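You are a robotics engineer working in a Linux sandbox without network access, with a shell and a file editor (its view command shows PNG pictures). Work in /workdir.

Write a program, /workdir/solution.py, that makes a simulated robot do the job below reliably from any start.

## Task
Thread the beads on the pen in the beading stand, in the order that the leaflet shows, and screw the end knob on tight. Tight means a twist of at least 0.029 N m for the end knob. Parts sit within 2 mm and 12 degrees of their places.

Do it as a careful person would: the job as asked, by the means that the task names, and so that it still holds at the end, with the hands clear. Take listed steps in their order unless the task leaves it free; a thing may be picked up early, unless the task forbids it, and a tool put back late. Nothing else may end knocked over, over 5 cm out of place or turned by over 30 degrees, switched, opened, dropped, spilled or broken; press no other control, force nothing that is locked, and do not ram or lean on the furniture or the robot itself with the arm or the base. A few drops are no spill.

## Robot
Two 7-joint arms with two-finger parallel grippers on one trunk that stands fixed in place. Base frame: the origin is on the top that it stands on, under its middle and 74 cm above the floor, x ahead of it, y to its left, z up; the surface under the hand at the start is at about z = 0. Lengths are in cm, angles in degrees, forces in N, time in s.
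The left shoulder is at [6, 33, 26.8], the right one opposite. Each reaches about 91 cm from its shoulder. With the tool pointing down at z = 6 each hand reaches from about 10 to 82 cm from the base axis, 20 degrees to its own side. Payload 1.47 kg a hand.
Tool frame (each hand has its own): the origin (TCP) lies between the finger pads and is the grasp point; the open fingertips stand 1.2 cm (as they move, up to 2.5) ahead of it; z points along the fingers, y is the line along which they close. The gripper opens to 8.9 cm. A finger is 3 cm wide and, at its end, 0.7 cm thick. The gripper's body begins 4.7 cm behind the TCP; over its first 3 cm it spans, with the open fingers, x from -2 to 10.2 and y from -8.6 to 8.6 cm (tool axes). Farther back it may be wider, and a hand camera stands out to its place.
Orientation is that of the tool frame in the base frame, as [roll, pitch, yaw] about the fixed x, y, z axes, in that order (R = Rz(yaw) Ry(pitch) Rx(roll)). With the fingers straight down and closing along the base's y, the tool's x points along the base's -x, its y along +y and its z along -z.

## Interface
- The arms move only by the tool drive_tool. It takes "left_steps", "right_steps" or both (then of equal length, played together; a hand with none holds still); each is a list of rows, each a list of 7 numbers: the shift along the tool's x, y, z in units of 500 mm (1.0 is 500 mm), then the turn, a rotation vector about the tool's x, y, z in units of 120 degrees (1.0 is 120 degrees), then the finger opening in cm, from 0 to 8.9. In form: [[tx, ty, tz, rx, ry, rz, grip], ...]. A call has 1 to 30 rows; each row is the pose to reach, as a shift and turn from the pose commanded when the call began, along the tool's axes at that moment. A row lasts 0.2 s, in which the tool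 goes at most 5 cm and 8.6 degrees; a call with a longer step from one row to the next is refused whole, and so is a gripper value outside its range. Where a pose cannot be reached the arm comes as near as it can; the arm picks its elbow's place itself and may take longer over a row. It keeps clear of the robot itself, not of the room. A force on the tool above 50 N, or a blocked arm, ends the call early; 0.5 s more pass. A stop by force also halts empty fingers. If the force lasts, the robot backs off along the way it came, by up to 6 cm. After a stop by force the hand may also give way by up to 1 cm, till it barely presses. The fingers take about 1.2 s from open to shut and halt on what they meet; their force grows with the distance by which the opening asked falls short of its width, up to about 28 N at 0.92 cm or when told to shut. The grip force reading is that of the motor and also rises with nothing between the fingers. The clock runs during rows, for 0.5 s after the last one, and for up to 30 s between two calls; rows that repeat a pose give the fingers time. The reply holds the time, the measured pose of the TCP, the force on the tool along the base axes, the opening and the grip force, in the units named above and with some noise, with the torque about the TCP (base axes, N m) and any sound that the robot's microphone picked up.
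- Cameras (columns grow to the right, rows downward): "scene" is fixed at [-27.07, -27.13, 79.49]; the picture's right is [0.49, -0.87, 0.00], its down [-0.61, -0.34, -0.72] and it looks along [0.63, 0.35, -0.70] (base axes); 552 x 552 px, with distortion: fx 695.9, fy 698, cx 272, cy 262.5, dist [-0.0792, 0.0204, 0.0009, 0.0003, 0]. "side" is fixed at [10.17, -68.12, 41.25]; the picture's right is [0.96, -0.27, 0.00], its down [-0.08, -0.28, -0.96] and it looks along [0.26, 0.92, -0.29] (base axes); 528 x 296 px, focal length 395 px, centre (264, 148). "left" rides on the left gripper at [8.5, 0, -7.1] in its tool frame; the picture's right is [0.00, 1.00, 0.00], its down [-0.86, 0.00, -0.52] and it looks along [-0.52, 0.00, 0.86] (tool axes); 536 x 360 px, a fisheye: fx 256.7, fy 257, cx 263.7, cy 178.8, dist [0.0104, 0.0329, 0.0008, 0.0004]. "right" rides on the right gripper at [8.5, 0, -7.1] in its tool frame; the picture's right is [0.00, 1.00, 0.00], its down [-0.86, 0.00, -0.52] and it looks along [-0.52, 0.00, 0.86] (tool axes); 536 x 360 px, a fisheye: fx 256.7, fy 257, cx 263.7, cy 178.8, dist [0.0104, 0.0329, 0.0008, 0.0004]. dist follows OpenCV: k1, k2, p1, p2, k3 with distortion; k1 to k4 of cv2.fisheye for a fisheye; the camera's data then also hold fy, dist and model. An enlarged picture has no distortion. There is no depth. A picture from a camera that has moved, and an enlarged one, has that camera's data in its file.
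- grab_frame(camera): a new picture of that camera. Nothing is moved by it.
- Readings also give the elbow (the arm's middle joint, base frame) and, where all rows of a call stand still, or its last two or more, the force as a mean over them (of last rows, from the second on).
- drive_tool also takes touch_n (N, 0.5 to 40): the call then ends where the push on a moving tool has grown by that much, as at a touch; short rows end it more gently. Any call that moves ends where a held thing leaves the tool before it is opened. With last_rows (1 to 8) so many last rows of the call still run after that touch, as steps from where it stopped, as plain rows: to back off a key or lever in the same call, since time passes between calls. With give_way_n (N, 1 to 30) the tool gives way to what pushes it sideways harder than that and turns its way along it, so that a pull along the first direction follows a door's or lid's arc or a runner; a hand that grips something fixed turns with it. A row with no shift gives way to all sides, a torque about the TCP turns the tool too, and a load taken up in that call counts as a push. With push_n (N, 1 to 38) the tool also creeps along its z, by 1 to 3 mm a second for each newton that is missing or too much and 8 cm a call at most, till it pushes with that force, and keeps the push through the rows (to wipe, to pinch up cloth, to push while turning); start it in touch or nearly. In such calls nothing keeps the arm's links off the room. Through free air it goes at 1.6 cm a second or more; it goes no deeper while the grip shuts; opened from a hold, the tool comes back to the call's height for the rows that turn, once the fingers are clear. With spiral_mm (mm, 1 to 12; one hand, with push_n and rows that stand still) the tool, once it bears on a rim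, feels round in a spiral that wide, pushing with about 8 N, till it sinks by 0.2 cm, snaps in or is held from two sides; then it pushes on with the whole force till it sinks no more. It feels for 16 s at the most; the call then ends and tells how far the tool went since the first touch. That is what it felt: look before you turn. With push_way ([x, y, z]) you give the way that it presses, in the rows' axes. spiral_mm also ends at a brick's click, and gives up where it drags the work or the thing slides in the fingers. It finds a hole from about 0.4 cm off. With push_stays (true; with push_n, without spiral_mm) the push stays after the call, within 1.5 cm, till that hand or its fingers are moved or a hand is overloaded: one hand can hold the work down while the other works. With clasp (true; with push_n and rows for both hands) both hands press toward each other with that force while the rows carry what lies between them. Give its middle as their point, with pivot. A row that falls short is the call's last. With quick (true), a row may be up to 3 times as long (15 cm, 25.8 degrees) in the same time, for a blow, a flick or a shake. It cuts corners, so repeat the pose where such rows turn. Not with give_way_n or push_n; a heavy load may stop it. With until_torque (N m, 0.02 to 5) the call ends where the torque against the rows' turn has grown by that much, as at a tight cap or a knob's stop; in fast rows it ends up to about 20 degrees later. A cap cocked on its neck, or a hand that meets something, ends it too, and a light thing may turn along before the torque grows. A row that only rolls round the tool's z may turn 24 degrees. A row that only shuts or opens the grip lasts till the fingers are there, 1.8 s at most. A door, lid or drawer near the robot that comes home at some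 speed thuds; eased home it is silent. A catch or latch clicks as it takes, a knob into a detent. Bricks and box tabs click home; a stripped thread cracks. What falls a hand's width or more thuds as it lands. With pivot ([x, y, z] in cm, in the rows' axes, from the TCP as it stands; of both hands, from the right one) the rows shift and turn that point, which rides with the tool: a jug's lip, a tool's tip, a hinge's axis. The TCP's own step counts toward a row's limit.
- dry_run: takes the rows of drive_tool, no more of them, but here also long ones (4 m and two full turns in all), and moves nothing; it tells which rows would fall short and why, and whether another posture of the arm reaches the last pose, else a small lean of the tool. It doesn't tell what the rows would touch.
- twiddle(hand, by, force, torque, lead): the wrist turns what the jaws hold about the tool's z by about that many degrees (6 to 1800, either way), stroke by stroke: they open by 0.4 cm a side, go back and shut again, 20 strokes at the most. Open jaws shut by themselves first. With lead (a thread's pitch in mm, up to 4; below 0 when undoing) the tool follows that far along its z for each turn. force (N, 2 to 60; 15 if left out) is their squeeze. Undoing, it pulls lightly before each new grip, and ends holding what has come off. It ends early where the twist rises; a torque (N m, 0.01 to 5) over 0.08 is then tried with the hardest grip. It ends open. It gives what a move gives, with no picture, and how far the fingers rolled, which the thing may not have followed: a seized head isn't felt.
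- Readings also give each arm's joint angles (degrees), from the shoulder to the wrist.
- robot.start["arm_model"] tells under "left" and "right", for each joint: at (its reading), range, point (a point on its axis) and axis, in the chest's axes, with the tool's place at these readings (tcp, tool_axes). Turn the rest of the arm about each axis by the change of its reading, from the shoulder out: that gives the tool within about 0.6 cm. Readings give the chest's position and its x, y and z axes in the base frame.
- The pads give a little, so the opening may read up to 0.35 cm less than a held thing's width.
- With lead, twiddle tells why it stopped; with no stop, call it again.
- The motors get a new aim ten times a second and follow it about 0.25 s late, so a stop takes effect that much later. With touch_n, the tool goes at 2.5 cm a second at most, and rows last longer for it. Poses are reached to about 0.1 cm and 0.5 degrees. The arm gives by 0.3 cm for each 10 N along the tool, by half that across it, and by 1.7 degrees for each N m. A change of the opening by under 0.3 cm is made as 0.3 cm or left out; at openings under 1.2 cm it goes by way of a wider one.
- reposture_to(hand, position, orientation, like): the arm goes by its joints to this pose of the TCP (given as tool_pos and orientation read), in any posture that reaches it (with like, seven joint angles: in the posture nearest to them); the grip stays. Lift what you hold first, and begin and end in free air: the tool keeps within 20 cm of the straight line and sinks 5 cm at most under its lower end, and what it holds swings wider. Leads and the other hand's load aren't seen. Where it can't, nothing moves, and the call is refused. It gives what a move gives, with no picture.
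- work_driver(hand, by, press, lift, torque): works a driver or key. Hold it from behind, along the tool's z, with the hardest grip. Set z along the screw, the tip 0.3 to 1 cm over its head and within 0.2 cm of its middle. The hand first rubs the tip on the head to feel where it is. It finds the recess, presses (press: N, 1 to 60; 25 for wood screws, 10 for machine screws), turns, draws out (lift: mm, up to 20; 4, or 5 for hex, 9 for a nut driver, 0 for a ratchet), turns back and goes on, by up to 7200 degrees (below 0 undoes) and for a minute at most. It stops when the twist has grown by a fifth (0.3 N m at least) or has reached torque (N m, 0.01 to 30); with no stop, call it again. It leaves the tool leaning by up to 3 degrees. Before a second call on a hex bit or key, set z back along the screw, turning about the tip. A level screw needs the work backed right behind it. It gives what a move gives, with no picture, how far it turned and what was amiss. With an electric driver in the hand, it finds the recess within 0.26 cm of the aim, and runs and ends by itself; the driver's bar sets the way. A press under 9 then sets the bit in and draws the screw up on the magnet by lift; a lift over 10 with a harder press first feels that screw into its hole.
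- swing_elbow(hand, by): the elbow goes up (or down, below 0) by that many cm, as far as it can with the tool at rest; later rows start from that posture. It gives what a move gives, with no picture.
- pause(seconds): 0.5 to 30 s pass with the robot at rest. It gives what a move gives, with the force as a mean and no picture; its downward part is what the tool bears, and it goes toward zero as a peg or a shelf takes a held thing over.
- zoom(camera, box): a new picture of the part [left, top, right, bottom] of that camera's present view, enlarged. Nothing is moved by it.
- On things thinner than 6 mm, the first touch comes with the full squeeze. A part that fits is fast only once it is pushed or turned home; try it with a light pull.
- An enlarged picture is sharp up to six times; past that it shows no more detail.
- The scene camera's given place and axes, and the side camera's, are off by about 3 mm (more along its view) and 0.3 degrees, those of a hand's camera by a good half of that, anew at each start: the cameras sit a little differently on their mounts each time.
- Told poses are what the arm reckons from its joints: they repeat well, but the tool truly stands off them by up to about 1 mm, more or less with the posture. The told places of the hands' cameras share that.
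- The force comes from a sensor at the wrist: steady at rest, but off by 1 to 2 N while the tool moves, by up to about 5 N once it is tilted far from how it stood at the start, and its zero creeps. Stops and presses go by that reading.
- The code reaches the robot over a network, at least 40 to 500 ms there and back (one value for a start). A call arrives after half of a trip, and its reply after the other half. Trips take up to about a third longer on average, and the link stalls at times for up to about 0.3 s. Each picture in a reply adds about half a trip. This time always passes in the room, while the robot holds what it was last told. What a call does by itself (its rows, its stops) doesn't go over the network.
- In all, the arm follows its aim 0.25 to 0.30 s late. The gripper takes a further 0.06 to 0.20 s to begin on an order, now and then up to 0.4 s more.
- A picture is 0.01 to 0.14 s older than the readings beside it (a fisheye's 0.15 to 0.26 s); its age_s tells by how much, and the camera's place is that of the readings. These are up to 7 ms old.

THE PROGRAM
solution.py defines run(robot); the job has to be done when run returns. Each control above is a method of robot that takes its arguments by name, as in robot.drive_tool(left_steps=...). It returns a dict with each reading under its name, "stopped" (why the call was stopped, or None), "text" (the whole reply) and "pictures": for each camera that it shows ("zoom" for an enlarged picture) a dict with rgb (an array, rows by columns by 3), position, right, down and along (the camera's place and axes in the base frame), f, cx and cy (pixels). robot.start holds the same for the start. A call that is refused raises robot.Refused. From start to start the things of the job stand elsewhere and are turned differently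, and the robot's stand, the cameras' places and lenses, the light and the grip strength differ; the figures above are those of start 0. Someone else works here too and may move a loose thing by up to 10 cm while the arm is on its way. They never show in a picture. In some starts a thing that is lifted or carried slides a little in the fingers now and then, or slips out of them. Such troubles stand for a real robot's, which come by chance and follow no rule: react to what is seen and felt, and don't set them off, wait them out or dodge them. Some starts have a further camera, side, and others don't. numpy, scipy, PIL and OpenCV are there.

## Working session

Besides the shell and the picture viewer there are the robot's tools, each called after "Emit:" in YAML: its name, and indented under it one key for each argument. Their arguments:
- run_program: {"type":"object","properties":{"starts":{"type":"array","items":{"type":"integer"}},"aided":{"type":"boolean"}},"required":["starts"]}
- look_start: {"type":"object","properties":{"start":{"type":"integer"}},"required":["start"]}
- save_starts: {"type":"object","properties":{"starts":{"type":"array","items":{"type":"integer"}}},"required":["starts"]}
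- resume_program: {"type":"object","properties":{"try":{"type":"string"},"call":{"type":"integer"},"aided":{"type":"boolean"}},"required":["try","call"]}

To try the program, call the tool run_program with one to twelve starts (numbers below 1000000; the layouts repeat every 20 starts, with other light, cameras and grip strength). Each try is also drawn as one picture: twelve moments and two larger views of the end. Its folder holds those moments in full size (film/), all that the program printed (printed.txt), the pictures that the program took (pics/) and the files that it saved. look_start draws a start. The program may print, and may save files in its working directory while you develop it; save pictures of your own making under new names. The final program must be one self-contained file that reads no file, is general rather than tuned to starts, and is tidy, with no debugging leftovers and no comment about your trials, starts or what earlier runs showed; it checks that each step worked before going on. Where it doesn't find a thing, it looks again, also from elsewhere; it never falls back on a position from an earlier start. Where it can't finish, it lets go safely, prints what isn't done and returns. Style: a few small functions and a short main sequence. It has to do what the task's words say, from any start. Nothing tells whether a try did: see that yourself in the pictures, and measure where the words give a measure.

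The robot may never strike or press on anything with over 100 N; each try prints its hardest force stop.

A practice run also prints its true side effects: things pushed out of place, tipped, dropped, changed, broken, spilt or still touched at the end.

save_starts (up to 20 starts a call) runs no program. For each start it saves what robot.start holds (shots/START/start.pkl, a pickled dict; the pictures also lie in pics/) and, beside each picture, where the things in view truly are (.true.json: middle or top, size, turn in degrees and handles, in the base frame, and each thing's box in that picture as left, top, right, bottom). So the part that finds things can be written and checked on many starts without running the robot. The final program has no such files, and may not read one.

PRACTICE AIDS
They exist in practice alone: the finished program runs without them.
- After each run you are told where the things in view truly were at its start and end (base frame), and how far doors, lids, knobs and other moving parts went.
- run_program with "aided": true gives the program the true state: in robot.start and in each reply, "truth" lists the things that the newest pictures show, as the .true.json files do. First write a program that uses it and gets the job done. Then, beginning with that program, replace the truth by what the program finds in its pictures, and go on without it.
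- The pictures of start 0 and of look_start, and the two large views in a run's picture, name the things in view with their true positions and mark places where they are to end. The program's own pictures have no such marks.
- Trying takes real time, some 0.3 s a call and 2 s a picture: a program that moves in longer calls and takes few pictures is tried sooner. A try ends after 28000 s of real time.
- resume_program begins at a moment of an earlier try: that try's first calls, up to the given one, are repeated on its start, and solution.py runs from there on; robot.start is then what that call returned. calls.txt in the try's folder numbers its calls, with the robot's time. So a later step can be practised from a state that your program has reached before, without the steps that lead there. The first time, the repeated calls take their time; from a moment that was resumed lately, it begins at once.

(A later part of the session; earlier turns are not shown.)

```bash
cd /workdir && ls && cat vis.py && cat lib.py
```

```text
__pycache__
collect.py
collect2.py
last.sh
lay.py
lib.py
mont.py
p1.py
p2.py
p3.py
p4.py
p5.py
p6.py
pics
probe.py
runs
shots
solution.py
start0
tr.py
v
vis.py
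import cv2
import numpy as np

def project(picture, points):
    axes = np.array([picture["right"], picture["down"], picture["along"]])
    seen = (np.asarray(points) - picture["position"]) @ axes.T
    if picture.get("model") == "fisheye":
        off_axis = np.hypot(seen[..., 0], seen[..., 1]) + 1e-9
        angle = np.arctan2(off_axis, seen[..., 2])
        scale = angle * np.polyval([*picture["dist"][::-1], 1], angle ** 2) / off_axis
    else:
        scale = 1 / seen[..., 2]
    focal = picture["f"], picture.get("fy", picture["f"])
    return (seen[..., :2] * scale[..., None] * focal + (picture["cx"], picture["cy"])).astype(np.float32)

def silhouette(picture, centre, profile):
    turn = np.radians(np.arange(0, 360, 3))
    surface = np.array([np.c_[r * np.cos(turn), r * np.sin(turn), np.full(len(turn), z)] for r, z in profile]).reshape(-1, 3)
    pixels = project(picture, centre + surface)
    hull = cv2.convexHull(pixels, returnPoints=False)[:, 0]
    hull = np.r_[hull, hull[0]]
    length = np.r_[0, np.cumsum(np.linalg.norm(np.diff(pixels[hull], axis=0), axis=1))]
    even = np.linspace(0, length[-1], 90, endpoint=False)
    points = np.array([np.interp(even, length, axis) for axis in surface[hull].T]).T
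    tangent = project(picture, centre + np.roll(points, 1, 0)) - project(picture, centre + np.roll(points, -1, 0))
    tangent /= np.linalg.norm(tangent, axis=1, keepdims=True)
    return points, tangent[:, ::-1] * (1, -1)

GAM=1.0; SAT=3.
def edge_score(picture, centres, profile, blur):
    image = cv2.GaussianBlur(255*(picture["rgb"].astype(np.float32)/255)**GAM, (0, 0), blur)
    points, normals = silhouette(picture, centres.mean(0), profile)
    pixels = project(picture, centres[:, None] + points)
    gx, gy = (cv2.remap(np.gradient(image, axis=a), pixels, None, cv2.INTER_LINEAR) for a in (1, 0))
    nx, ny = normals.T[:, :, None].astype(np.float32)
    across = np.linalg.norm(gx * nx + gy * ny, axis=2)
    along = np.linalg.norm(gx * ny - gy * nx, axis=2)
    return ((across - along) / (across + along + SAT)).mean(1)

def fit_shape(pictures, profile, guess, reach):
    centre, reach = np.array(guess, float), np.array(reach, float)
    for step, blur in ((0.06, 2.5), (0.02, 1.5), (0.008, 1.2)):
        axes = [np.arange(-int(r / step), int(r / step) + 1) * step for r in reach]
        centres = centre + np.stack(np.meshgrid(*axes), -1).reshape(-1, 3)
        scores = np.mean([edge_score(p, centres, profile, blur) for p in pictures], 0)
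        centre, reach = centres[scores.argmax()], np.minimum(reach, 3 * step)
    return centre, scores.max()

def sym(*half): return [(r, s * z) for r, z in half for s in (1, -1)]
DISC=sym((.74,.14),(.73,.265),(.675,.34))
SPACER=sym((.585,.115),(.575,.19),(.545,.235))
BALL=sym((.985,.12),(.968,.38),(.864,.62),(.697,.8),(.493,.88))
KNOB=[(.606,-.7),(.61,.18),(.59,.4),(.477,.58),(.14,.7)]
ROD=[(.117,-1.2),(.117,-.1),(.04,0)]
SH=[DISC,SPACER,DISC,SPACER,BALL,SPACER,DISC,SPACER,DISC,KNOB]

def flatten(picture, centre, across, up, half, res):
    steps = np.arange(-half * res, half * res + 1) / res
    points = centre + steps[:, None, None] * across + steps[None, :, None] * up
    return cv2.remap(picture["rgb"], project(picture, points), None, cv2.INTER_LINEAR).astype(np.float32), points

def heading(yaw):
    return np.array([np.cos(np.radians(yaw)), np.sin(np.radians(yaw)), 0])

X,Y,Z=np.eye(3)
def bare_table(picture, centre, half, res):
    image, points = flatten(picture, centre, X, Y, half, res)
    green = np.log(image + 8) @ np.float32([-0.5, 1, -0.5])
    seen = image.any(2)
    green = cv2.GaussianBlur(green, (0, 0), 0.7) - np.percentile(green[seen], 70)
    bare = np.interp(green, [-0.36, -0.24, -0.11, -0.03], [0, -0.5, -0.5, 0.5])
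    return (bare * seen).astype(np.float32), points

OUT={'board':(.8,13,5,0,99,range(0,180,4)),'stand':(.8,0,0,4.6,99,[0]),'leaflet':(0,21,1.5,0,1,range(-135,-44,3))}
def match(bare, points, res, length, width, radius, back, yaws):
    steps = np.arange(-int((length + radius + 2) * res), int((length + radius + 2) * res) + 1) / res
    best = (-1,)
    for yaw in yaws:
        c, s, _ = heading(yaw)
        u, v = steps[:, None] * c + steps * s, steps * c - steps[:, None] * s
        outside = np.hypot(u, v) - radius if radius else np.maximum(abs(u) - length, abs(v) - width)
        kernel = np.clip(outside * res, -1, 1) * (abs(outside) < 1.3) * (v < back)
        kernel = np.where(kernel > 0, kernel / kernel[kernel > 0].sum(), kernel / -kernel[kernel < 0].sum())
        scores = cv2.filter2D(bare, -1, kernel.astype(np.float32),borderType=cv2.BORDER_CONSTANT)
        at = np.unravel_index(scores.argmax(), scores.shape)
        best = max(best, (scores[at], yaw, tuple(points[at])))
    return best

def hue(rgb):
    a = rgb @ np.float32([1, -0.5, -0.5]); b = rgb @ np.float32([0, 0.866, -0.866])
    return np.degrees(np.arctan2(b, a)), np.hypot(a, b) / (rgb.max(-1) + 1e-3)
import numpy as np, cv2, pickle, os
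from scipy.spatial.transform import Rotation as Rot
np.set_printoptions(suppress=True,precision=2,linewidth=200)
_f=None
def log(*a):
    global _f
    _f=_f or open('log.txt','w')
    print(*a,file=_f,flush=True)
def down(yaw, tilt=0):
    R = Rot.from_euler('xyz',[180,0,yaw],degrees=True).as_matrix()
    return R @ Rot.from_euler('y',tilt,degrees=True).as_matrix()

class Arm:
    def __init__(s, robot, hand):
        s.r=robot; s.h=hand; s.last=robot.start; s.grip=min(8.9,robot.start[hand+'_opening']); s.sync(); s.cam=None
    def sync(s): s.cp=s.p; s.cR=s.R; s.n=1
    @property
    def p(s): return np.array(s.last[s.h+'_tool_pos'])
    @property
    def R(s): return Rot.from_euler('xyz',s.last[s.h+'_orientation'],degrees=True).as_matrix()
    def rows(s,p,R,grip,step=4.0,turn=8.0,n=None):
        d=s.cR.T@(np.array(p)-s.cp); w=Rot.from_matrix(s.cR.T@R).as_rotvec(degrees=True)
        if np.linalg.norm(w)<0.01: w=w*0
        n=n or int(max(1,np.ceil(np.linalg.norm(d)/step),np.ceil(np.linalg.norm(w)/turn)))
        return [[float(x) for x in list(d*k/n/50)+list(w*k/n/120)+[grip]] for k in range(1,n+1)]
    def say(s,tag):
        log(s.h,tag,'->',s.p,s.last[s.h+'_orientation'],'F',s.last[s.h+'_force'],'T',s.last[s.h+'_wrist_torque'],'op',s.last[s.h+'_opening'],s.last[s.h+'_grasp_force'],'t',s.last['time'],s.last['stopped'] or '',[ (k,v) for k,v in s.last.items() if not k.startswith(('left','right','chest')) and k not in('text','pictures','truth','time','stopped')] or '')
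    def go(s,p=None,R=None,grip=None,step=4.0,turn=8.0,hold=0,**kw):
        R=s.cR if R is None else R; p=s.cp if p is None else np.array(p,float)
        if grip is not None: s.grip=grip
        rows=s.rows(p,R,s.grip,step,turn)
        assert len(rows)+hold<=30
        rows+= [rows[-1]]*hold
        s.last=s.r.drive_tool(**{s.h+'_steps':rows},**kw)
        if s.last['stopped'] or np.linalg.norm(s.p-p)>0.3 or Rot.from_matrix(s.R.T@R).magnitude()>0.02: s.sync()
        else:
            s.n+=1; s.cp=p+(s.p-p)*max(1/s.n,0.1); s.cR=R
        s.say(f'go {p}')
        return s.last
    def settle(s,p,tol=0.03):
        p=np.array(p,float)
        s.go(p)
        for k in range(10):
            if np.linalg.norm((s.p-p)[:2])<tol: break
            s.go(p+[0,0,0.15*((k+1)%2)])
    def grab(s):
        s.cam=s.r.grab_frame(camera=s.h)['pictures'][s.h]; return s.cam
    def nominal(s):
        c=dict(s.r.start['pictures'][s.h]) if s.h in s.r.start['pictures'] else dict(f=256.7,fy=257.,cx=263.7,cy=178.8,dist=[0.0104, 0.0329, 0.0008, 0.0004],model='fisheye')
        R=s.R
        c.update(position=s.p+R@[8.5,0,-7.05],right=R@[0,1,0],down=R@[-.856,0,-.517],along=R@[-.517,0,.856]); return c
    def zoom(s,P,w=90,tag=None):
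        return zoom_at(s.r,s.nominal(),s.h,P,w,tag,dict(p=s.p,R=s.R,op=s.last[s.h+'_opening'],hand=s.h))
_k=[0]
def zoom_at(robot,cam,name,P,w,tag=None,extra={}):
    u,v=project(cam,P)[0]
    u=np.clip(u,w/2,535-w/2); v=np.clip(v,w/2,359-w/2)
    r=robot.zoom(camera=name,box=[int(u-w/2),int(v-w/2),int(u+w/2),int(v+w/2)])
    c=dict(r['pictures']['zoom'],P=np.array(P),**extra)
    if tag:
        _k[0]+=1; os.makedirs('z',exist_ok=True); save(f'z/{_k[0]:03d}_{tag}',c); cv2.imwrite(f'z/{_k[0]:03d}_{tag}.png',c['rgb'][:,:,::-1])
    return c

def project(cam,P):
    P=np.atleast_2d(P)-np.array(cam['position'])
    q=P@np.array([cam['right'],cam['down'],cam['along']]).T
    x,y=q[:,0]/q[:,2],q[:,1]/q[:,2]
    m=cam.get('model')
    if m=='fisheye':
        k=cam['dist']; r=np.hypot(q[:,0],q[:,1])+1e-12; t=np.arctan2(r,q[:,2])
        td=t*(1+k[0]*t**2+k[1]*t**4+k[2]*t**6+k[3]*t**8)
        x,y=q[:,0]/r*td,q[:,1]/r*td
    elif m=='radial':
        k=cam['dist']; r2=x*x+y*y; g=1+k[0]*r2+k[1]*r2**2+k[4]*r2**3
        x,y=x*g+2*k[2]*x*y+k[3]*(r2+2*x*x), y*g+k[2]*(r2+2*y*y)+2*k[3]*x*y
    return np.stack([cam['cx']+cam['f']*x,cam['cy']+cam.get('fy',cam['f'])*y],1)
def save(name,obj): pickle.dump(obj,open(name+'.pkl','wb'))
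def load(name): return pickle.load(open(name,'rb'))
def fk(model,q):
    R=np.eye(3); t=np.zeros(3); pts=[]
    for a,p,ax,qi in zip(model['at'],model['point'],model['axis'],q):
        p=np.array(p); pts.append(R@p+t+[0,0,26.8])
        Ri=Rot.from_rotvec(np.array(ax)*(qi-a),degrees=True).as_matrix()
        t=R@(p-Ri@p)+t; R=R@Ri
    return R@model['tcp']+t+[0,0,26.8], R@np.array(model['tool_axes']).T, np.array(pts)
def ray(cam,uv):
    uv=np.atleast_2d(uv).astype(float); K=np.array([[cam['f'],0,cam['cx']],[0,cam.get('fy',cam['f']),cam['cy']],[0,0,1]])
    m=cam.get('model')
    if m=='fisheye': xy=cv2.fisheye.undistortPoints(uv[:,None],K,np.array(cam['dist']))[:,0]
    else: xy=cv2.undistortPoints(uv[:,None],K,np.array(cam['dist']) if m else None)[:,0]
    d=np.c_[xy,np.ones(len(xy))]@np.array([cam['right'],cam['down'],cam['along']]); return d/np.linalg.norm(d,axis=1,keepdims=True)
def at_z(cam,uv,z):
    d=ray(cam,uv); p=np.array(cam['position']); return p+d*((z-p[2])/d[:,2:])
```

```bash
cd /workdir && cat collect.py && cat collect2.py && cat tr.py lay.py last.sh mont.py
```

```text
import sys; sys.path.insert(0,'/workdir')
from lib import *
import lib
SIDE={'left':1,'right':-1}
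class H(Arm):
    def __init__(s,robot,h):
        super().__init__(robot,h); s.yaw=-180*SIDE[h]; s.tilt=0; s.sh=np.array([6,33*SIDE[h]])
    def path(s,ways,step=4.,turn=8.):
        out=[]; a=np.r_[s.cp,s.yaw,s.tilt]
        for b in ways:
            b=np.array(b,float)
            n=int(max(1,np.ceil(np.linalg.norm(b[:3]-a[:3])/step),np.ceil(np.linalg.norm(b[3:]-a[3:])/turn)))
            out+=[a+(b-a)*k/n for k in range(1,n+1)]; a=b
        return out
    def row(s,q,grip):
        w=Rot.from_matrix(s.cR.T@down(q[3],q[4])).as_rotvec(degrees=True)
        if np.linalg.norm(w)<.01: w*=0
        return [float(x) for x in (*(s.cR.T@(q[:3]-s.cp)/50),*(w/120),grip)]
    def ok(s,ways):
        P=s.path(ways,60,60)
        t=s.r.dry_run(**{s.h+'_steps':[s.row(q,s.grip) for q in P]})['text']
        if 'every row' not in t: log('  dry',np.round(ways[-1],1),t[:150])
        return 'every row' in t
    def mv(s,p,yaw=None,tilt=0,grip=None,step=4.,**kw):
        yaw=s.yaw if yaw is None else yaw
        P=s.path([[*p,yaw,tilt]],step)
        if len(P)>20:
            for q in P[19::20]:
                if q is not P[-1]: s.go(q[:3],down(q[3],q[4]),grip,step)
        r=s.go(p,down(yaw,tilt),grip,step,**kw); s.yaw=yaw; s.tilt=tilt; return r
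    def shot(s,tag):
        r=s.r.grab_frame(camera=s.h); c=dict(r['pictures'][s.h],p=s.p,R=s.R,truth=r['truth'],hand=s.h,op=s.last[s.h+'_opening'])
        lib._k[0]+=1; os.makedirs('z',exist_ok=True); save(f'z/{lib._k[0]:03d}_{tag}',c); cv2.imwrite(f'z/{lib._k[0]:03d}_{tag}.png',c['rgb'][:,:,::-1])
        return r['truth']
    def yaws(s,P,avoid):
        az=np.degrees(np.arctan2(*(np.array(P[:2])-s.sh)[::-1])); out=[]
        for y in range(-240,241,15):
            if abs(y-az)>150: continue
            c=np.array(P[:2])+9*np.array([np.cos(np.radians(y)),np.sin(np.radians(y))])
            cl=min([f(c) for f in avoid]+[9])
            out.append((-cl+abs(y-az)/100,y))
        return [y for _,y in sorted(out)]
def find(T,name): return [t for t in T if t['name']==name]
def run(robot):
    try: run1(robot)
    except Exception:
        import traceback; log('EXC',traceback.format_exc())
def run1(robot):
    L=H(robot,'left'); R=H(robot,'right')
    park=lambda A:(A.mv([*A.cp[:2],40]),A.mv([35,45*SIDE[A.h],40],-90*SIDE[A.h]))
    park(L); R.mv([*R.cp[:2],40])
    R.mv([29,5,40],170,-38); R.shot('leaf'); R.zoom([52,15,13],330,'leafz')
    R.mv([33,0,40],90); R.mv([33,0,40],0); T=R.shot('survey')
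    pen=np.array(find(T,'beadable pen')[0]['centre']); lf=find(T,'beading leaflet')[0]
    order=[t for t in T if t['name'] in('disc bead','spacer bead','glitter ball bead','end knob')]
    log('ORDER',[(t['name'],t['centre']) for t in order])
    rr=min(np.linalg.norm(np.array(t['centre'][:2])-R.sh) for t in order); rl=np.linalg.norm(pen[:2]-L.sh)
    A=R
    if rl>rr: park(R); A=L
    log('HAND',A.h,rr,rl)
    n=np.array([-np.sin(np.radians(lf['yaw'])),np.cos(np.radians(lf['yaw']))])
    bc=np.mean([t['centre'] for t in order],0)
    avoid=[lambda c:np.linalg.norm(c-pen[:2])-3, lambda c:(np.array(lf['centre'][:2])-c)@n-8, lambda c:np.linalg.norm(c-[2,0])-8, lambda c:np.linalg.norm(c-[6,33])-8,lambda c:np.linalg.norm(c-[6,-33])-8]
    def over(P,zs,av):
        for y in A.yaws(P,av):
            if A.ok([[*A.cp[:2],24,A.yaw,0],[P[0],P[1],24,y,0]]+[[P[0],P[1],z,y,0] for z in zs]): break
        else: log('NO YAW')
        A.mv([P[0],P[1],24],y); return y
    A.mv([30,A.cp[1]*.5,38],0); A.mv([bc[0],bc[1],26],0); A.shot('board'); A.zoom(bc,300,'boardz')
    for sy in (1,-1): A.zoom(A.p+A.R@[0,sy*4.6,2],100,'fingeropen')
    A.mv(A.cp,grip=3.2); A.zoom(A.p+A.R@[0,0,2],110,'finger')
    top=9.35; off=np.zeros(2)
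    for i,t in enumerate(order):
        P=np.array(t['centre']); h=t['size'][2]; knob=t['name']=='end knob'
        near=lambda T,P:min(find(T,t['name']),key=lambda q:np.linalg.norm(np.array(q['centre'])-P))
        for k in range(3):
            over(P,[4],avoid); A.mv([P[0],P[1],12]); T=A.shot('atpart')
            now=[q for q in T if q['name'] in('disc bead','spacer bead','glitter ball bead','end knob')]
            Q=np.array(now[i]['centre']) if len(now)==10 else np.array(near(T,P)['centre'])
            if np.linalg.norm(Q-P)<.3: P=Q; break
            log('MOVED part',i,P,Q); d=Q-P; P=Q; A.mv([*A.cp[:2],24]); T=A.shot('moved')
            now=[q for q in T if q['name'] in('disc bead','spacer bead','glitter ball bead','end knob')]
            if len(now)==10: order[i:]=now[i:]; P=np.array(now[i]['centre'])
        for sy in (-2.5,2.5):
            A.mv(np.r_[P[:2],8]+A.cR@[0,sy,0]); A.zoom(P,90,f'part{i}')
        A.mv([P[0],P[1],8]); A.settle([P[0],P[1],4.85 if knob else 4.0],.06); A.mv(A.cp,grip=0)
        A.zoom(P,90,f'grip{i}')
        def inhand(tag):
            q=near(A.last['truth'],A.p-[0,0,1.4]); log('INHAND',i,tag,A.R.T@(q['centre']-A.p),q['tilt'],A.last[A.h+'_opening'],A.last['stopped'] or '')
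            return np.linalg.norm(q['centre']-A.p)<3.5
        inhand('grip'); A.mv([P[0],P[1],6],step=.5); inhand('6'); A.mv([P[0],P[1],24]); inhand('24')
        over(pen,[13],avoid[1:]); T=A.shot('atpen'); held=inhand('pen')
        q=np.array(find(T,'beadable pen')[0]['centre'])
        if np.linalg.norm(q-pen)>.3: log('MOVED pen',i,pen,q); pen[:]=q; over(pen,[13],avoid[1:])
        pen[:]=q
        if not held:
            A.mv(A.cp,grip=3.2); robot.pause(seconds=3); A.mv([30,0,40]); A.shot('lost'); log('LOST',i); A.mv([*bc[:2],26]); continue
        for sy in (-3,3):
            A.mv(np.r_[pen[:2],22.5]+A.cR@[0,sy,0]); A.zoom([*pen[:2],16],100,f'rod{i}')
        A.mv([*pen[:2],21.5]); A.zoom([*pen[:2],18],100,f'over{i}'); inhand('over')
        for d in [(0,0),(.1,0),(-.1,0),(0,.1),(0,-.1),(.1,.1),(-.1,.1),(.1,-.1),(-.1,-.1),(.2,0),(-.2,0),(0,.2),(0,-.2)]:
            xy=pen[:2]+off+d
            A.settle([*xy,20.1 if knob else 19.4],.05)
            A.go([*xy,18.8 if knob else max(13.2,top+2.6)],step=.3,touch_n=2)
            if A.p[2]<(19.45 if knob else 18.3): off+=d; break
            log('MISS',i,A.p); A.go([*xy,20.3])
        A.zoom(A.p-[0,0,2],90,f'on{i}'); inhand('on')
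        A.mv(A.cp,grip=3.2); A.mv([*A.cp[:2],22]); A.zoom([*pen[:2],top+h],90,f'after{i}');  A.mv([*A.cp[:2],24]); top+=h-.03*(h>.6)
import sys; sys.path.insert(0,'/workdir')
from lib import *
import lib
from collect import H,find,SIDE
def euler(R): return [float(x) for x in Rot.from_matrix(R).as_euler('xyz',degrees=True)]
NAMES=('disc bead','spacer bead','glitter ball bead','end knob')
def run(robot):
    try: run1(robot)
    except Exception:
        import traceback; log('EXC',traceback.format_exc())
def run1(robot):
    A=H(robot,'left'); R=H(robot,'right')
    for B in (A,R): B.go([*B.cp[:2],42])
    q=[90,-35,-85,90,-35,100,-140]; p,Rm,_=fk(robot.start['arm_model']['right'],q)
    robot.reposture_to(hand='right',position=[float(x) for x in p],orientation=euler(Rm),like=q)
    p=[24,8,40]; az=np.degrees(np.arctan2(p[1]-33,p[0]-6))
    A.last=robot.reposture_to(hand='left',position=p,orientation=euler(down(-170)),like=[-az,-30,0,110,0,90,-170-az]); A.cp=np.array(p,float); A.cR=down(-170); A.n=9; A.yaw=-170; A.say('home'); log(A.last['left_joint angles'])
    T=A.shot('surveyf')
    A.mv(p,-170,-20); T=A.shot('leaf'); lf=find(T,'beading leaflet')[0]; A.zoom(lf['centre'],300,'leafz')
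    A.mv([32,5,40],-90); A.mv([32,5,40],0); T=A.shot('survey')
    known={}
    def watch(T,tag):
        for t in T:
            if t['name'] in('beadable pen','beading leaflet','beading stand') or 'barrel' in t['name'] or 'shirt' in t['name']:
                k=t['name']; c=np.array(t['centre'])
                if k in known and min(np.linalg.norm(c-o) for o in known[k])>.25 and (len(known[k])>1 or not('barrel' in k or 'folded' in k)): log('MOVED',tag,k,known[k],c,t.get('yaw'),'t',A.last['time'])
                if all(np.linalg.norm(c-o)>.25 for o in known.get(k,[])): known.setdefault(k,[]).append(c)
    watch(robot.start['truth'],'start'); watch(T,'survey')
    pen=np.array(find(T,'beadable pen')[0]['centre'])
    order=[t for t in T if t['name'] in NAMES]
    log('ORDER',[(t['name'][:4],t['centre']) for t in order])
    n=np.array([-np.sin(np.radians(lf['yaw'])),np.cos(np.radians(lf['yaw']))])
    bc=np.mean([t['centre'] for t in order],0)
    def clear(P,y,pen_too):
        Rm=down(y)[:2,:2]; pts=np.array([[10.2,2.5],[10.2,-2.5],[6,0],[0,8.6],[0,-8.6],[0,4],[0,-4],[-3,0]])@Rm.T+P[:2]
        c=[((np.array(lf['centre'][:2])-pts)@n).min()-6]
        if pen_too: c.append(np.linalg.norm(pts-pen[:2],axis=1).min()-2)
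        return min(c+[5])
    def over(P,zs,pen_too,pref):
        for y in sorted(range(-165,76,15),key=lambda y:-clear(P,y,pen_too)+abs(y-pref)/100):
            if all(A.ok([[*A.cp[:2],24,A.yaw,0],[P[0],P[1],24,y,0],[P[0],P[1],zs,y,0],[P[0],P[1],zs,y+d,0]]) for d in (-10,10)): break
        else: raise Exception('NO YAW')
        A.mv([P[0],P[1],24],y); return y
    A.mv([bc[0]+3,bc[1],28],-45); A.shot('board'); A.zoom(bc,300,'boardz')
    A.mv(A.cp,grip=3.2)
    top=9.35; off=np.zeros(2); pref=[-90,-60,-30,0][int(robot.start['left_tool_pos'][0]*100)%4]
    for i,t in enumerate(order):
        P=np.array(t['centre']); h=t['size'][2]; knob=t['name']=='end knob'
        near=lambda T,P:min(find(T,t['name']),key=lambda q:np.linalg.norm(np.array(q['centre'])-P))
        for k in range(3):
            over(P,4,True,pref); T=A.shot('atpart'); watch(T,f'atpart{i}')
            for sy in (-3,3):
                A.mv(np.r_[P[:2],10]+A.cR@[0,sy,0]); T=A.last['truth']; c=A.zoom(P,80,f'part{i}'); c['truth']=T; save(f'z/{lib._k[0]:03d}_part{i}',c); watch(T,f'part{i}')
            A.mv([P[0],P[1],8]); T=A.last['truth']
            Q=np.array(near(T,P)['centre'])
            if np.linalg.norm(Q-P)<.3: P=Q; break
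            log('MOVED part',i,P,Q); A.mv([*A.cp[:2],24]); A.mv([32,5,40],0); T=A.shot('moved'); watch(T,'moved'); A.mv([32,5,24])
            now=[q for q in T if q['name'] in NAMES]; log('NOW',[(t['name'][:4],t['centre']) for t in now])
            if len(now)==10: order[i:]=now[i:]; P=np.array(now[i]['centre'])
        A.mv([P[0],P[1],4.85 if knob else 4.0]); A.mv(A.cp,grip=0)
        def inhand(tag):
            q=near(A.last['truth'],A.p-[0,0,1.4]); log('INHAND',i,tag,A.R.T@(q['centre']-A.p),q['tilt'],A.last[A.h+'_opening'],A.last['stopped'] or '', [l for l in A.last['text'].split('\n') if 'sound' in l or 'hear' in l] or '')
            return np.linalg.norm(q['centre']-A.p)<3.5
        def zt(P,w,tag):
            c=A.zoom(P,w,tag); c['truth']=A.last['truth']; save(f'z/{lib._k[0]:03d}_{tag}',c)
        inhand('grip'); A.mv([P[0],P[1],6],step=.5); inhand('6'); A.mv([P[0],P[1],24]); held=inhand('24')
        if held:
            over(pen,17,False,pref); inhand('pen0'); T=A.shot('atpen'); A.last['truth']=T; held=inhand('pen'); watch(T,f'atpen{i}')
            q=np.array(find(T,'beadable pen')[0]['centre'])
            if np.linalg.norm(q-pen)>.3: log('MOVED pen',i,pen,q); pen[:]=q; over(pen,17,False,pref); A.shot('atpen')
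            pen[:]=q
        if held:
            for sy in (-3,3):
                A.mv(np.r_[pen[:2],23.5]+A.cR@[0,sy,0]); zt([*pen[:2],15],90,f'rod{i}')
            A.mv([*pen[:2],21.5]); zt(A.p+A.R@[0,0,1.4],80,f'hand{i}'); held=inhand('over')
        if not held:
            log('LOST',i,A.last['text']); A.mv(A.cp,grip=3.2); A.mv([*A.cp[:2],24]); robot.pause(seconds=3); A.mv([32,5,40],0); T=A.shot('lost'); log('LOST',i,[q for q in T if q['name']==t['name']]); A.mv([*bc[:2],26]); continue
        q=near(A.last['truth'],A.p-[0,0,1.4]); o=q['centre']-A.p
        zr=max(13.2,top+2.6)
        while zr<17.5 and not A.ok([[*pen[:2],zr-2,A.yaw,0],[*pen[:2],zr,A.yaw,0],[*pen[:2],zr+2,A.yaw,0],[*pen[:2],24,A.yaw,0]]): zr+=1
        for d in [(0,0),(.1,0),(-.1,0),(0,.1),(0,-.1),(.1,.1),(-.1,.1),(.1,-.1),(-.1,-.1),(.2,0),(-.2,0),(0,.2),(0,-.2)]:
            xy=pen[:2]+d-o[:2]; z0=17+h/2-o[2]
            A.settle([*xy,z0+.5],.05)
            A.go([*xy,z0-.8 if knob else zr],step=.3,touch_n=2)
            if A.p[2]<z0-(.25 if knob else .5): break
            log('MISS',i,A.p,z0); A.go([*xy,z0+1])
        zt(A.p-[0,0,2],90,f'on{i}'); inhand('on')
        A.mv(A.cp,grip=3.2); A.mv([*A.cp[:2],24]); assert A.p[2]>23; zt([*pen[:2],top+h],90,f'after{i}'); top+=h-.03*(h>.6)
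import json,glob
def truth(i):
    out=[]
    for f in glob.glob(f'shots/{i}/pics/*.true.json'):
        for t in json.load(open(f))['things']:
            if not any(o['name']==t['name'] and o['centre']==t['centre'] for o in out): out.append(t)
    return out
if __name__=='__main__':
  for i in range(20):
    T=truth(i)
    print('---',i)
    s=''
    for t in T:
        if 'bead' in t['name'].split()[-1] or 'knob' in t['name']:
            s+=f"{t['name'][:-5]}{t['size'][0]}x{t['size'][2]} "
        elif t['name'].startswith('bead'): print(' ',t['name'],t['centre'],t['size'],t['yaw'])
        else: print('   o',t['name'],t['centre'],t['size'])
    B=[t for t in T if t['name'].endswith('bead') or 'knob' in t['name']]
    import numpy as np
    print('  ',np.mean([b['centre'] for b in B],0).round(1),B[0]['yaw'],B[0]['foot_top_z'][0],s)
from tr import truth
import numpy as np,pickle
for i in range(20):
    T=truth(i); f=lambda n:[t for t in T if t['name']==n]
    pen=f('beadable pen'); lf=f('beading leaflet'); B=[t for t in T if t['name'].endswith('bead') or 'knob' in t['name']]
    s=pickle.load(open(f'shots/{i}/start.pkl','rb'))
    kb=f('end knob')
    print(i,'pen',pen[0]['centre'][:2] if pen else None,'board',np.mean([b['centre'] for b in B],0).round(1)[:2],round(B[0]['yaw']),len(B),'knob',kb[0]['centre'][:2] if kb else None,'leaf',lf[0]['centre'][:2],lf[0]['yaw'],'side' in s['pictures'], s['chest position'])
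ls -d /workdir/runs/* | tail -1
import sys,cv2,numpy as np,os
def mont(out,files,cols=3,size=536):
    ims=[]
    for f in files:
        im=cv2.imread(f) if isinstance(f,str) else f
        s=size/max(im.shape[:2]); im=cv2.resize(im,None,fx=s,fy=s,interpolation=cv2.INTER_AREA if s<1 else cv2.INTER_CUBIC)
        c=np.zeros((size,size,3),np.uint8); c[:im.shape[0],:im.shape[1]]=im[:size,:size]
        if isinstance(f,str): cv2.putText(c,os.path.basename(f)[:-4],(4,16),0,0.5,(0,255,255),1)
        ims.append(c)
    while len(ims)%cols: ims.append(np.zeros((size,size,3),np.uint8))
    cv2.imwrite(out,np.vstack([np.hstack(ims[i:i+cols]) for i in range(0,len(ims),cols)]))
if __name__=='__main__': mont(sys.argv[1],sys.argv[4:],int(sys.argv[2]),int(sys.argv[3]))
```

```bash
cd /workdir && cat p3.py p4.py p5.py p6.py; python lay.py; ls runs; ls runs/016_start21/z | head -50
```

```text
from lib import load
import glob,time,sys
from vis import *
from mont import mont
np.set_printoptions(suppress=True,precision=2,linewidth=200)
def draw(c,P,prof,w=1.5):
    pts,_=silhouette(c,P,prof); S=3
    im=cv2.resize((255*(c['rgb'][:,:,::-1]/255.)**.6).astype(np.uint8),None,fx=S,fy=S,interpolation=cv2.INTER_CUBIC)
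    for u,v in (project(c,P+pts)+.5)*S-.5: cv2.circle(im,(int(round(u)),int(round(v))),1,(0,0,255),-1)
    u,v=(project(c,P)*S).astype(int); r=int(w*c['f']/np.linalg.norm(P-c['position'])*S)
    return cv2.getRectSubPix(im,(2*r,2*r),(float(u),float(v)))
if __name__=='__main__':
  ims=[]
  d='runs/016_start37/z'
  for i in (0,1,4,9):
    cs=[load(f) for f in sorted(glob.glob(f'{d}/*_part{i}.pkl'))]
    t=time.time(); P,s=fit_shape(cs,SH[i],cs[0]['P'],(.6,.6,.6)); print(i,P-cs[0]['P'],s,time.time()-t); ims.append(draw(cs[0],P,SH[i],1.25))
  for i in (0,1,4,9):
    c=load(glob.glob(f'{d}/*_hand{i}.pkl')[0]); g=c['p']+c['R']@[0,0,[1.4,1.55,0,0,.9,0,0,0,0,1.95][i]]
    P,s=fit_shape([c],SH[i],g,(.6,.6,.6)); print(i,c['R'].T@(P-g),s); ims.append(draw(c,P,SH[i],1.25))
  for i in (0,1,4,9):
    cs=[load(f) for f in sorted(glob.glob(f'{d}/*_rod{i}.pkl'))]; g=np.r_[cs[0]['P'][:2],17]
    P,s=fit_shape(cs,ROD,g,(.6,.6,.6)); print(i,cs[0]['R'].T@(P-g),s); ims.append(draw(cs[0],P,ROD,1.25))
  mont('v/a.png',ims,4,400)
from lib import load,Rot
import glob,time,sys,re,pickle
import vis
from vis import *
from scipy.optimize import minimize
np.set_printoptions(suppress=True,precision=3,linewidth=200)
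RUNS=['016_start21','016_start32','016_start37','016_start25','014_start24']
def grip_pose(run,i):
    L=open(f'runs/{run}/log.txt').read().split('\n'); k=[n for n,l in enumerate(L) if l.startswith(f'INHAND {i} grip')]
    if not k: return None
    m=re.search(r'-> \[(.*?)\] \[(.*?)\]',L[k[0]-1]); return np.array(m[1].split(),float),Rot.from_euler('xyz',np.array(m[2].split(','),float),degrees=True).as_matrix()
def data(ids):
    out=[]
    for run in RUNS:
        for i in ids:
            f=sorted(glob.glob(f'runs/{run}/z/*_part{i}.pkl')); h=glob.glob(f'runs/{run}/z/*_hand{i}.pkl')
            if len(f)<2 or not h: continue
            out.append(dict(run=run,i=i,part=[load(x) for x in f[-2:]],hand=load(h[0]),grip=grip_pose(run,i),rod=[load(x) for x in sorted(glob.glob(f'runs/{run}/z/*_rod{i}.pkl'))]))
    return out
def fast(c,P,prof):
    if 'g' not in c:
        im=cv2.GaussianBlur(c['rgb'].astype(np.float32),(0,0),1.2); c['g']=[np.gradient(im,axis=a) for a in (1,0)]
    pts,n=silhouette(c,P.mean(0),prof); px=project(c,P[:,None]+pts)
    gx,gy=(cv2.remap(g,px,None,cv2.INTER_LINEAR) for g in c['g']); nx,ny=n.T[:,:,None].astype(np.float32)
    a=np.linalg.norm(gx*nx+gy*ny,axis=2); b=np.linalg.norm(gx*ny-gy*nx,axis=2); return ((a-b)/(a+b+3)).mean(1)
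G=np.stack(np.meshgrid(*[np.arange(-2,3)*.012]*3),-1).reshape(-1,3)
def refine(cs,P,prof):
    s=np.mean([fast(c,P+G,prof) for c in cs],0); return (P+G)[s.argmax()],s.max()
def inhand(d): p,R=d['grip']; q=R.T@(d['P']-p); c=d['hand']; return c['p']+c['R']@q
M={'disc':([0,2,6,8],lambda x:sym((x[0],x[1]),(x[2],x[3]),(x[4],x[5])),[.75,.1,.735,.3,.66,.39]),
 'spacer':([1,3,5,7],lambda x:sym((x[0],x[1]),(x[2],x[3]),(x[4],x[5])),[.6,.08,.58,.19,.52,.25]),
 'ball':([4],lambda x:sym((x[0],.12),(x[1],.38),(x[2],.62),(x[3],.8),(x[4],x[5])),[1.0,.95,.83,.68,.5,.9]),
 'knob':([9],lambda x:[(x[0],-.7),(x[1],-.6),(x[1],x[2]),(x[3],.4),(x[4],.58),(x[5],.7)],[.6,.63,.15,.58,.42,.15]),
 'rod':([0,1,2,3,4,5,6],lambda x:[(x[0],-1.2),(x[0],-x[1]),(x[2],0)],[.12,.2,.05])}
def work(name):
    cv2.setNumThreads(1)
    ids,f,x=M[name]; D=[d for d in data(ids) if not(d['run']=='016_start21' and d['i']>=8)]; x=np.array(x)
    if name=='rod': D=D[::2]
    for it in range(3):
        for d in D:
            cs=d['rod' if name=='rod' else 'part']
            d['P'],_=fit_shape(cs,f(x),d.get('P',np.r_[cs[0]['P'][:2],17 if name=='rod' else cs[0]['P'][2]]),(.5,.5,.5) if it==0 else (.1,.1,.1))
        def cost(x):
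            s=0
            for d in D:
                s+=refine(d['rod' if name=='rod' else 'part'],d['P'],f(x))[1]
                if name!='rod':
                    c=d['hand']; H=inhand(d)+np.outer(np.arange(-12,13)*.01,c['R'][:,1]); H=(H[:,None]+np.outer(np.arange(-4,5)*.01,c['down'])).reshape(-1,3)
                    s+=fast(c,H,f(x)).max()
            return -s/len(D)
        r=minimize(cost,x,method='Nelder-Mead',options=dict(maxfev=120,initial_simplex=np.vstack([x,x+np.eye(len(x))*.02/(1+it)]))); x=r.x
    print(name,len(D),x,r.fun,flush=True)
if __name__=='__main__':
    from multiprocessing import Pool
    Pool(5).map(work,list(M))
from p4 import *
np.set_printoptions(precision=2,sign=' ',floatmode='fixed')
for d in sorted(data(range(10)),key=lambda d:d['run']):
    i=d['i']; cs=d['part']; d['P'],s=fit_shape(cs,SH[i],cs[0]['P'],(.6,.6,.6))
    c=d['hand']; H=inhand(d); Q,s2=fit_shape([c],SH[i],H+[.1,.1,.1],(.6,.6,.6))
    r=d['rod']; g=np.r_[r[0]['P'][:2],17]; T,s3=fit_shape(r,ROD,g,(.6,.6,.6))
    print(d['run'][-2:],i,'part',cs[0]['R'].T@(d['P']-cs[0]['P']),f'{s:.2f}','hand',c['R'].T@(Q-H),f'{s2:.2f} y {(c["R"].T@(Q-c["p"]))[1]:.2f}','rod',T,f'{s3:.2f}')
from lib import load
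from tr import truth
import glob,time,re
from vis import *
np.set_printoptions(suppress=True,precision=1,linewidth=200)
for f in sorted(glob.glob('runs/01[4-9]*/z/*_survey*.pkl')):
    c=load(f); lay=int(re.search(r'start(\d+)',f)[1])%20; TT=truth(lay); T={t['name']:t for t in TT}; s=f[5:-4].replace('/z/','')
    for k,n in (('board','bead board'),('stand','beadable pen'),('leaflet','beading leaflet')):
        z,*o,yaws=OUT[k]
        b,p=bare_table(c,np.array([32,3,z]),45,3)
        b[p[...,0]<3]=0
        sc,yaw,P=match(b,p,3,*o,yaws)
        b[np.linalg.norm((p-P)[...,:2],axis=2)<{'board':15,'stand':6,'leaflet':24}[k]]=0
        sc2,_,P2=match(b,p,3,*o,yaws)
        e=''
        if n in T:
            d=np.array(P)-T[n]['centre']; dy=(yaw-T[n]['yaw']+90)%180-90 if k!='stand' else 0
            if k=='leaflet': d=np.array([d@heading(yaw),d@heading(yaw+90)])
            e=f'{d[:2]} {dy:.0f}'
        s+=f' | {k} {sc:.2f}/{sc2:.2f} {e}'
    print(s)
for f in sorted(glob.glob('runs/01[4-9]*/z/*_boardz.pkl')):
    c=load(f); T=load(glob.glob(f.rsplit('/',1)[0]+'/*_board.pkl')[0])['truth']; s=''
    im,_=flatten(c,np.r_[c['P'][:2],.8],X,Y,3,8); white=np.median(im.reshape(-1,3),0); white/=white.mean()
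    for t in T:
        if t['name'].endswith(('bead','knob')):
            im,_=flatten(c,np.array(t['centre']),X,Y,.5,16); h,sa=hue(np.median(im.reshape(-1,3),0)/white); s+=f' {h:4.0f}/{sa:.2f}'
    print(s,white.round(2).tolist().__repr__()[:0])
for f in sorted(glob.glob('runs/01[4-9]*/z/*_leafz.pkl')):
    c=load(f); T=load(glob.glob(f.rsplit('/',1)[0]+'/*_leaf.pkl')[0])['truth']; lf=[t for t in T if 'leaflet' in t['name']][0]; s=''
    U=heading(lf['yaw']); n=heading(lf['yaw']+90); V=n*.5+Z*.866; o=np.r_[lf['centre'][:2],0]-9.75*n
    for k in range(1,11):
        P=o+U*(-13.3+7.97*(k%5))+V*(26.5-8.85*(k//5)); im,_=flatten(c,P,U,V,2,10); white=np.percentile(im.reshape(-1,3),60,axis=0)
        bl=cv2.GaussianBlur(im/white,(0,0),2.5); h,sa=hue(bl); at=np.unravel_index((sa*bl.max(-1)).argmax(),sa.shape); s+=f' {h[at]:4.0f}/{sa[at]:.2f}({at[0]-20},{at[1]-20})'
    print(s)
0 pen [23.0, 22.5] board [21.8 -0.1] 107 11 knob [21.0, 10.8] leaf [51.8, 26.1] -96.0 True [-0.01, 0.0, 26.8]
1 pen [18.0, 22.5] board [14.   1.9] 76 11 knob [18.8, 10.9] leaf [42.7, 11.2] -69.0 True [0.01, -0.01, 26.8]
2 pen [28.0, 27.5] board [23.4  3.4] 60 12 knob [30.7, 11.3] leaf [55.5, 20.4] -82.0 True [-0.01, 0.01, 26.82]
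3 pen [28.0, 17.5] board [23.6 -5.7] 99 12 knob [24.4, 5.0] leaf [55.1, 17.2] -94.0 True [0.0, -0.01, 26.8]
4 pen [18.0, 27.5] board [17.2  5.3] 60 11 knob [24.3, 12.6] leaf [46.4, 15.6] -90.0 True [0.02, 0.01, 26.81]
5 pen [18.0, 27.5] board [23.   4.8] 76 12 knob [27.8, 14.4] leaf [42.7, 28.9] -90.0 True [0.01, 0.01, 26.8]
6 pen [28.0, 22.5] board [30.6  0.4] 99 12 knob [31.3, 11.1] leaf [55.9, 20.3] -86.0 True [-0.0, -0.02, 26.79]
7 pen [28.0, 22.5] board [33.2 -0.8] 71 12 knob [38.7, 8.4] leaf [56.6, 17.9] -98.0 True [0.0, 0.0, 26.79]
8 pen [18.0, 12.5] board [18.7 -8. ] 120 12 knob [15.4, 2.3] leaf [44.9, 1.6] -93.0 True [-0.0, -0.0, 26.81]
9 pen [18.0, 17.5] board [19.5 -3.7] 97 12 knob [20.6, 7.0] leaf [46.3, 5.4] -97.0 True [0.01, -0.0, 26.82]
10 pen [28.0, 12.5] board [24.7 -7.8] 122 12 knob [21.0, 2.3] leaf [54.0, 15.9] -75.0 True [0.02, -0.01, 26.81]
11 pen [28.0, 17.5] board [22.9 -6.1] 92 12 knob [24.9, 4.5] leaf [54.0, 14.4] -70.0 True [-0.01, -0.0, 26.8]
12 pen [23.0, 7.5] board [ 23.2 -14.7] 80 11 knob [27.4, -5.4] leaf [47.4, -6.3] -95.0 True [0.01, 0.0, 26.8]
13 pen [23.0, 17.5] board [27.5 -3.3] 89 12 knob [30.0, 7.2] leaf [49.1, 13.5] -89.0 True [-0.01, 0.01, 26.79]
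14 pen [23.0, 7.5] board [ 27.4 -12.8] 69 11 knob [33.3, -4.4] leaf [52.1, -0.2] -79.0 True [-0.0, 0.01, 26.8]
15 pen [28.0, 12.5] board [ 23.8 -10.8] 61 11 knob [30.9, -3.4] leaf [56.1, 13.2] -78.0 True [-0.02, 0.0, 26.8]
16 pen [18.0, 7.5] board [ 22.4 -12.2] 92 12 knob [24.4, -1.6] leaf [44.3, -6.6] -79.0 True [-0.0, -0.02, 26.81]
17 pen [13.0, 17.5] board [18.1 -5.1] 75 12 knob [23.0, 4.5] leaf [42.0, 19.3] -87.0 True [-0.01, -0.01, 26.8]
18 pen [28.0, 22.5] board [31.   2.1] 70 12 knob [36.7, 11.2] leaf [56.0, 22.4] -85.0 True [0.01, 0.01, 26.79]
19 pen [18.0, 12.5] board [ 22.5 -11. ] 84 12 knob [25.9, -0.8] leaf [46.0, 2.8] -106.0 True [0.0, -0.01, 26.79]
002_start0
003_start0
004_start0
005_start0
006_start0
007_start0
008_start0
009_start1
009_start12
009_start15
009_start17
009_start4
009_start8
010_start12
010_start4
011_start4
012_start4
013_start12
013_start17
013_start4
014_start24
015_start24
016_start21
016_start22
016_start25
016_start27
016_start32
016_start37
017_start4
001_surveyf.pkl
001_surveyf.png
002_leaf.pkl
002_leaf.png
003_leafz.pkl
003_leafz.png
004_survey.pkl
004_survey.png
005_board.pkl
005_board.png
006_boardz.pkl
006_boardz.png
007_atpart.pkl
007_atpart.png
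008_part0.pkl
008_part0.png
009_part0.pkl
009_part0.png
010_atpen.pkl
010_atpen.png
011_rod0.pkl
011_rod0.png
012_rod0.pkl
012_rod0.png
013_hand0.pkl
013_hand0.png
014_on0.pkl
014_on0.png
015_after0.pkl
015_after0.png
016_atpart.pkl
016_atpart.png
017_part1.pkl
017_part1.png
018_part1.pkl
018_part1.png
019_atpen.pkl
019_atpen.png
020_rod1.pkl
020_rod1.png
021_rod1.pkl
021_rod1.png
022_hand1.pkl
022_hand1.png
023_on1.pkl
023_on1.png
024_after1.pkl
024_after1.png
025_atpart.pkl
025_atpart.png
```

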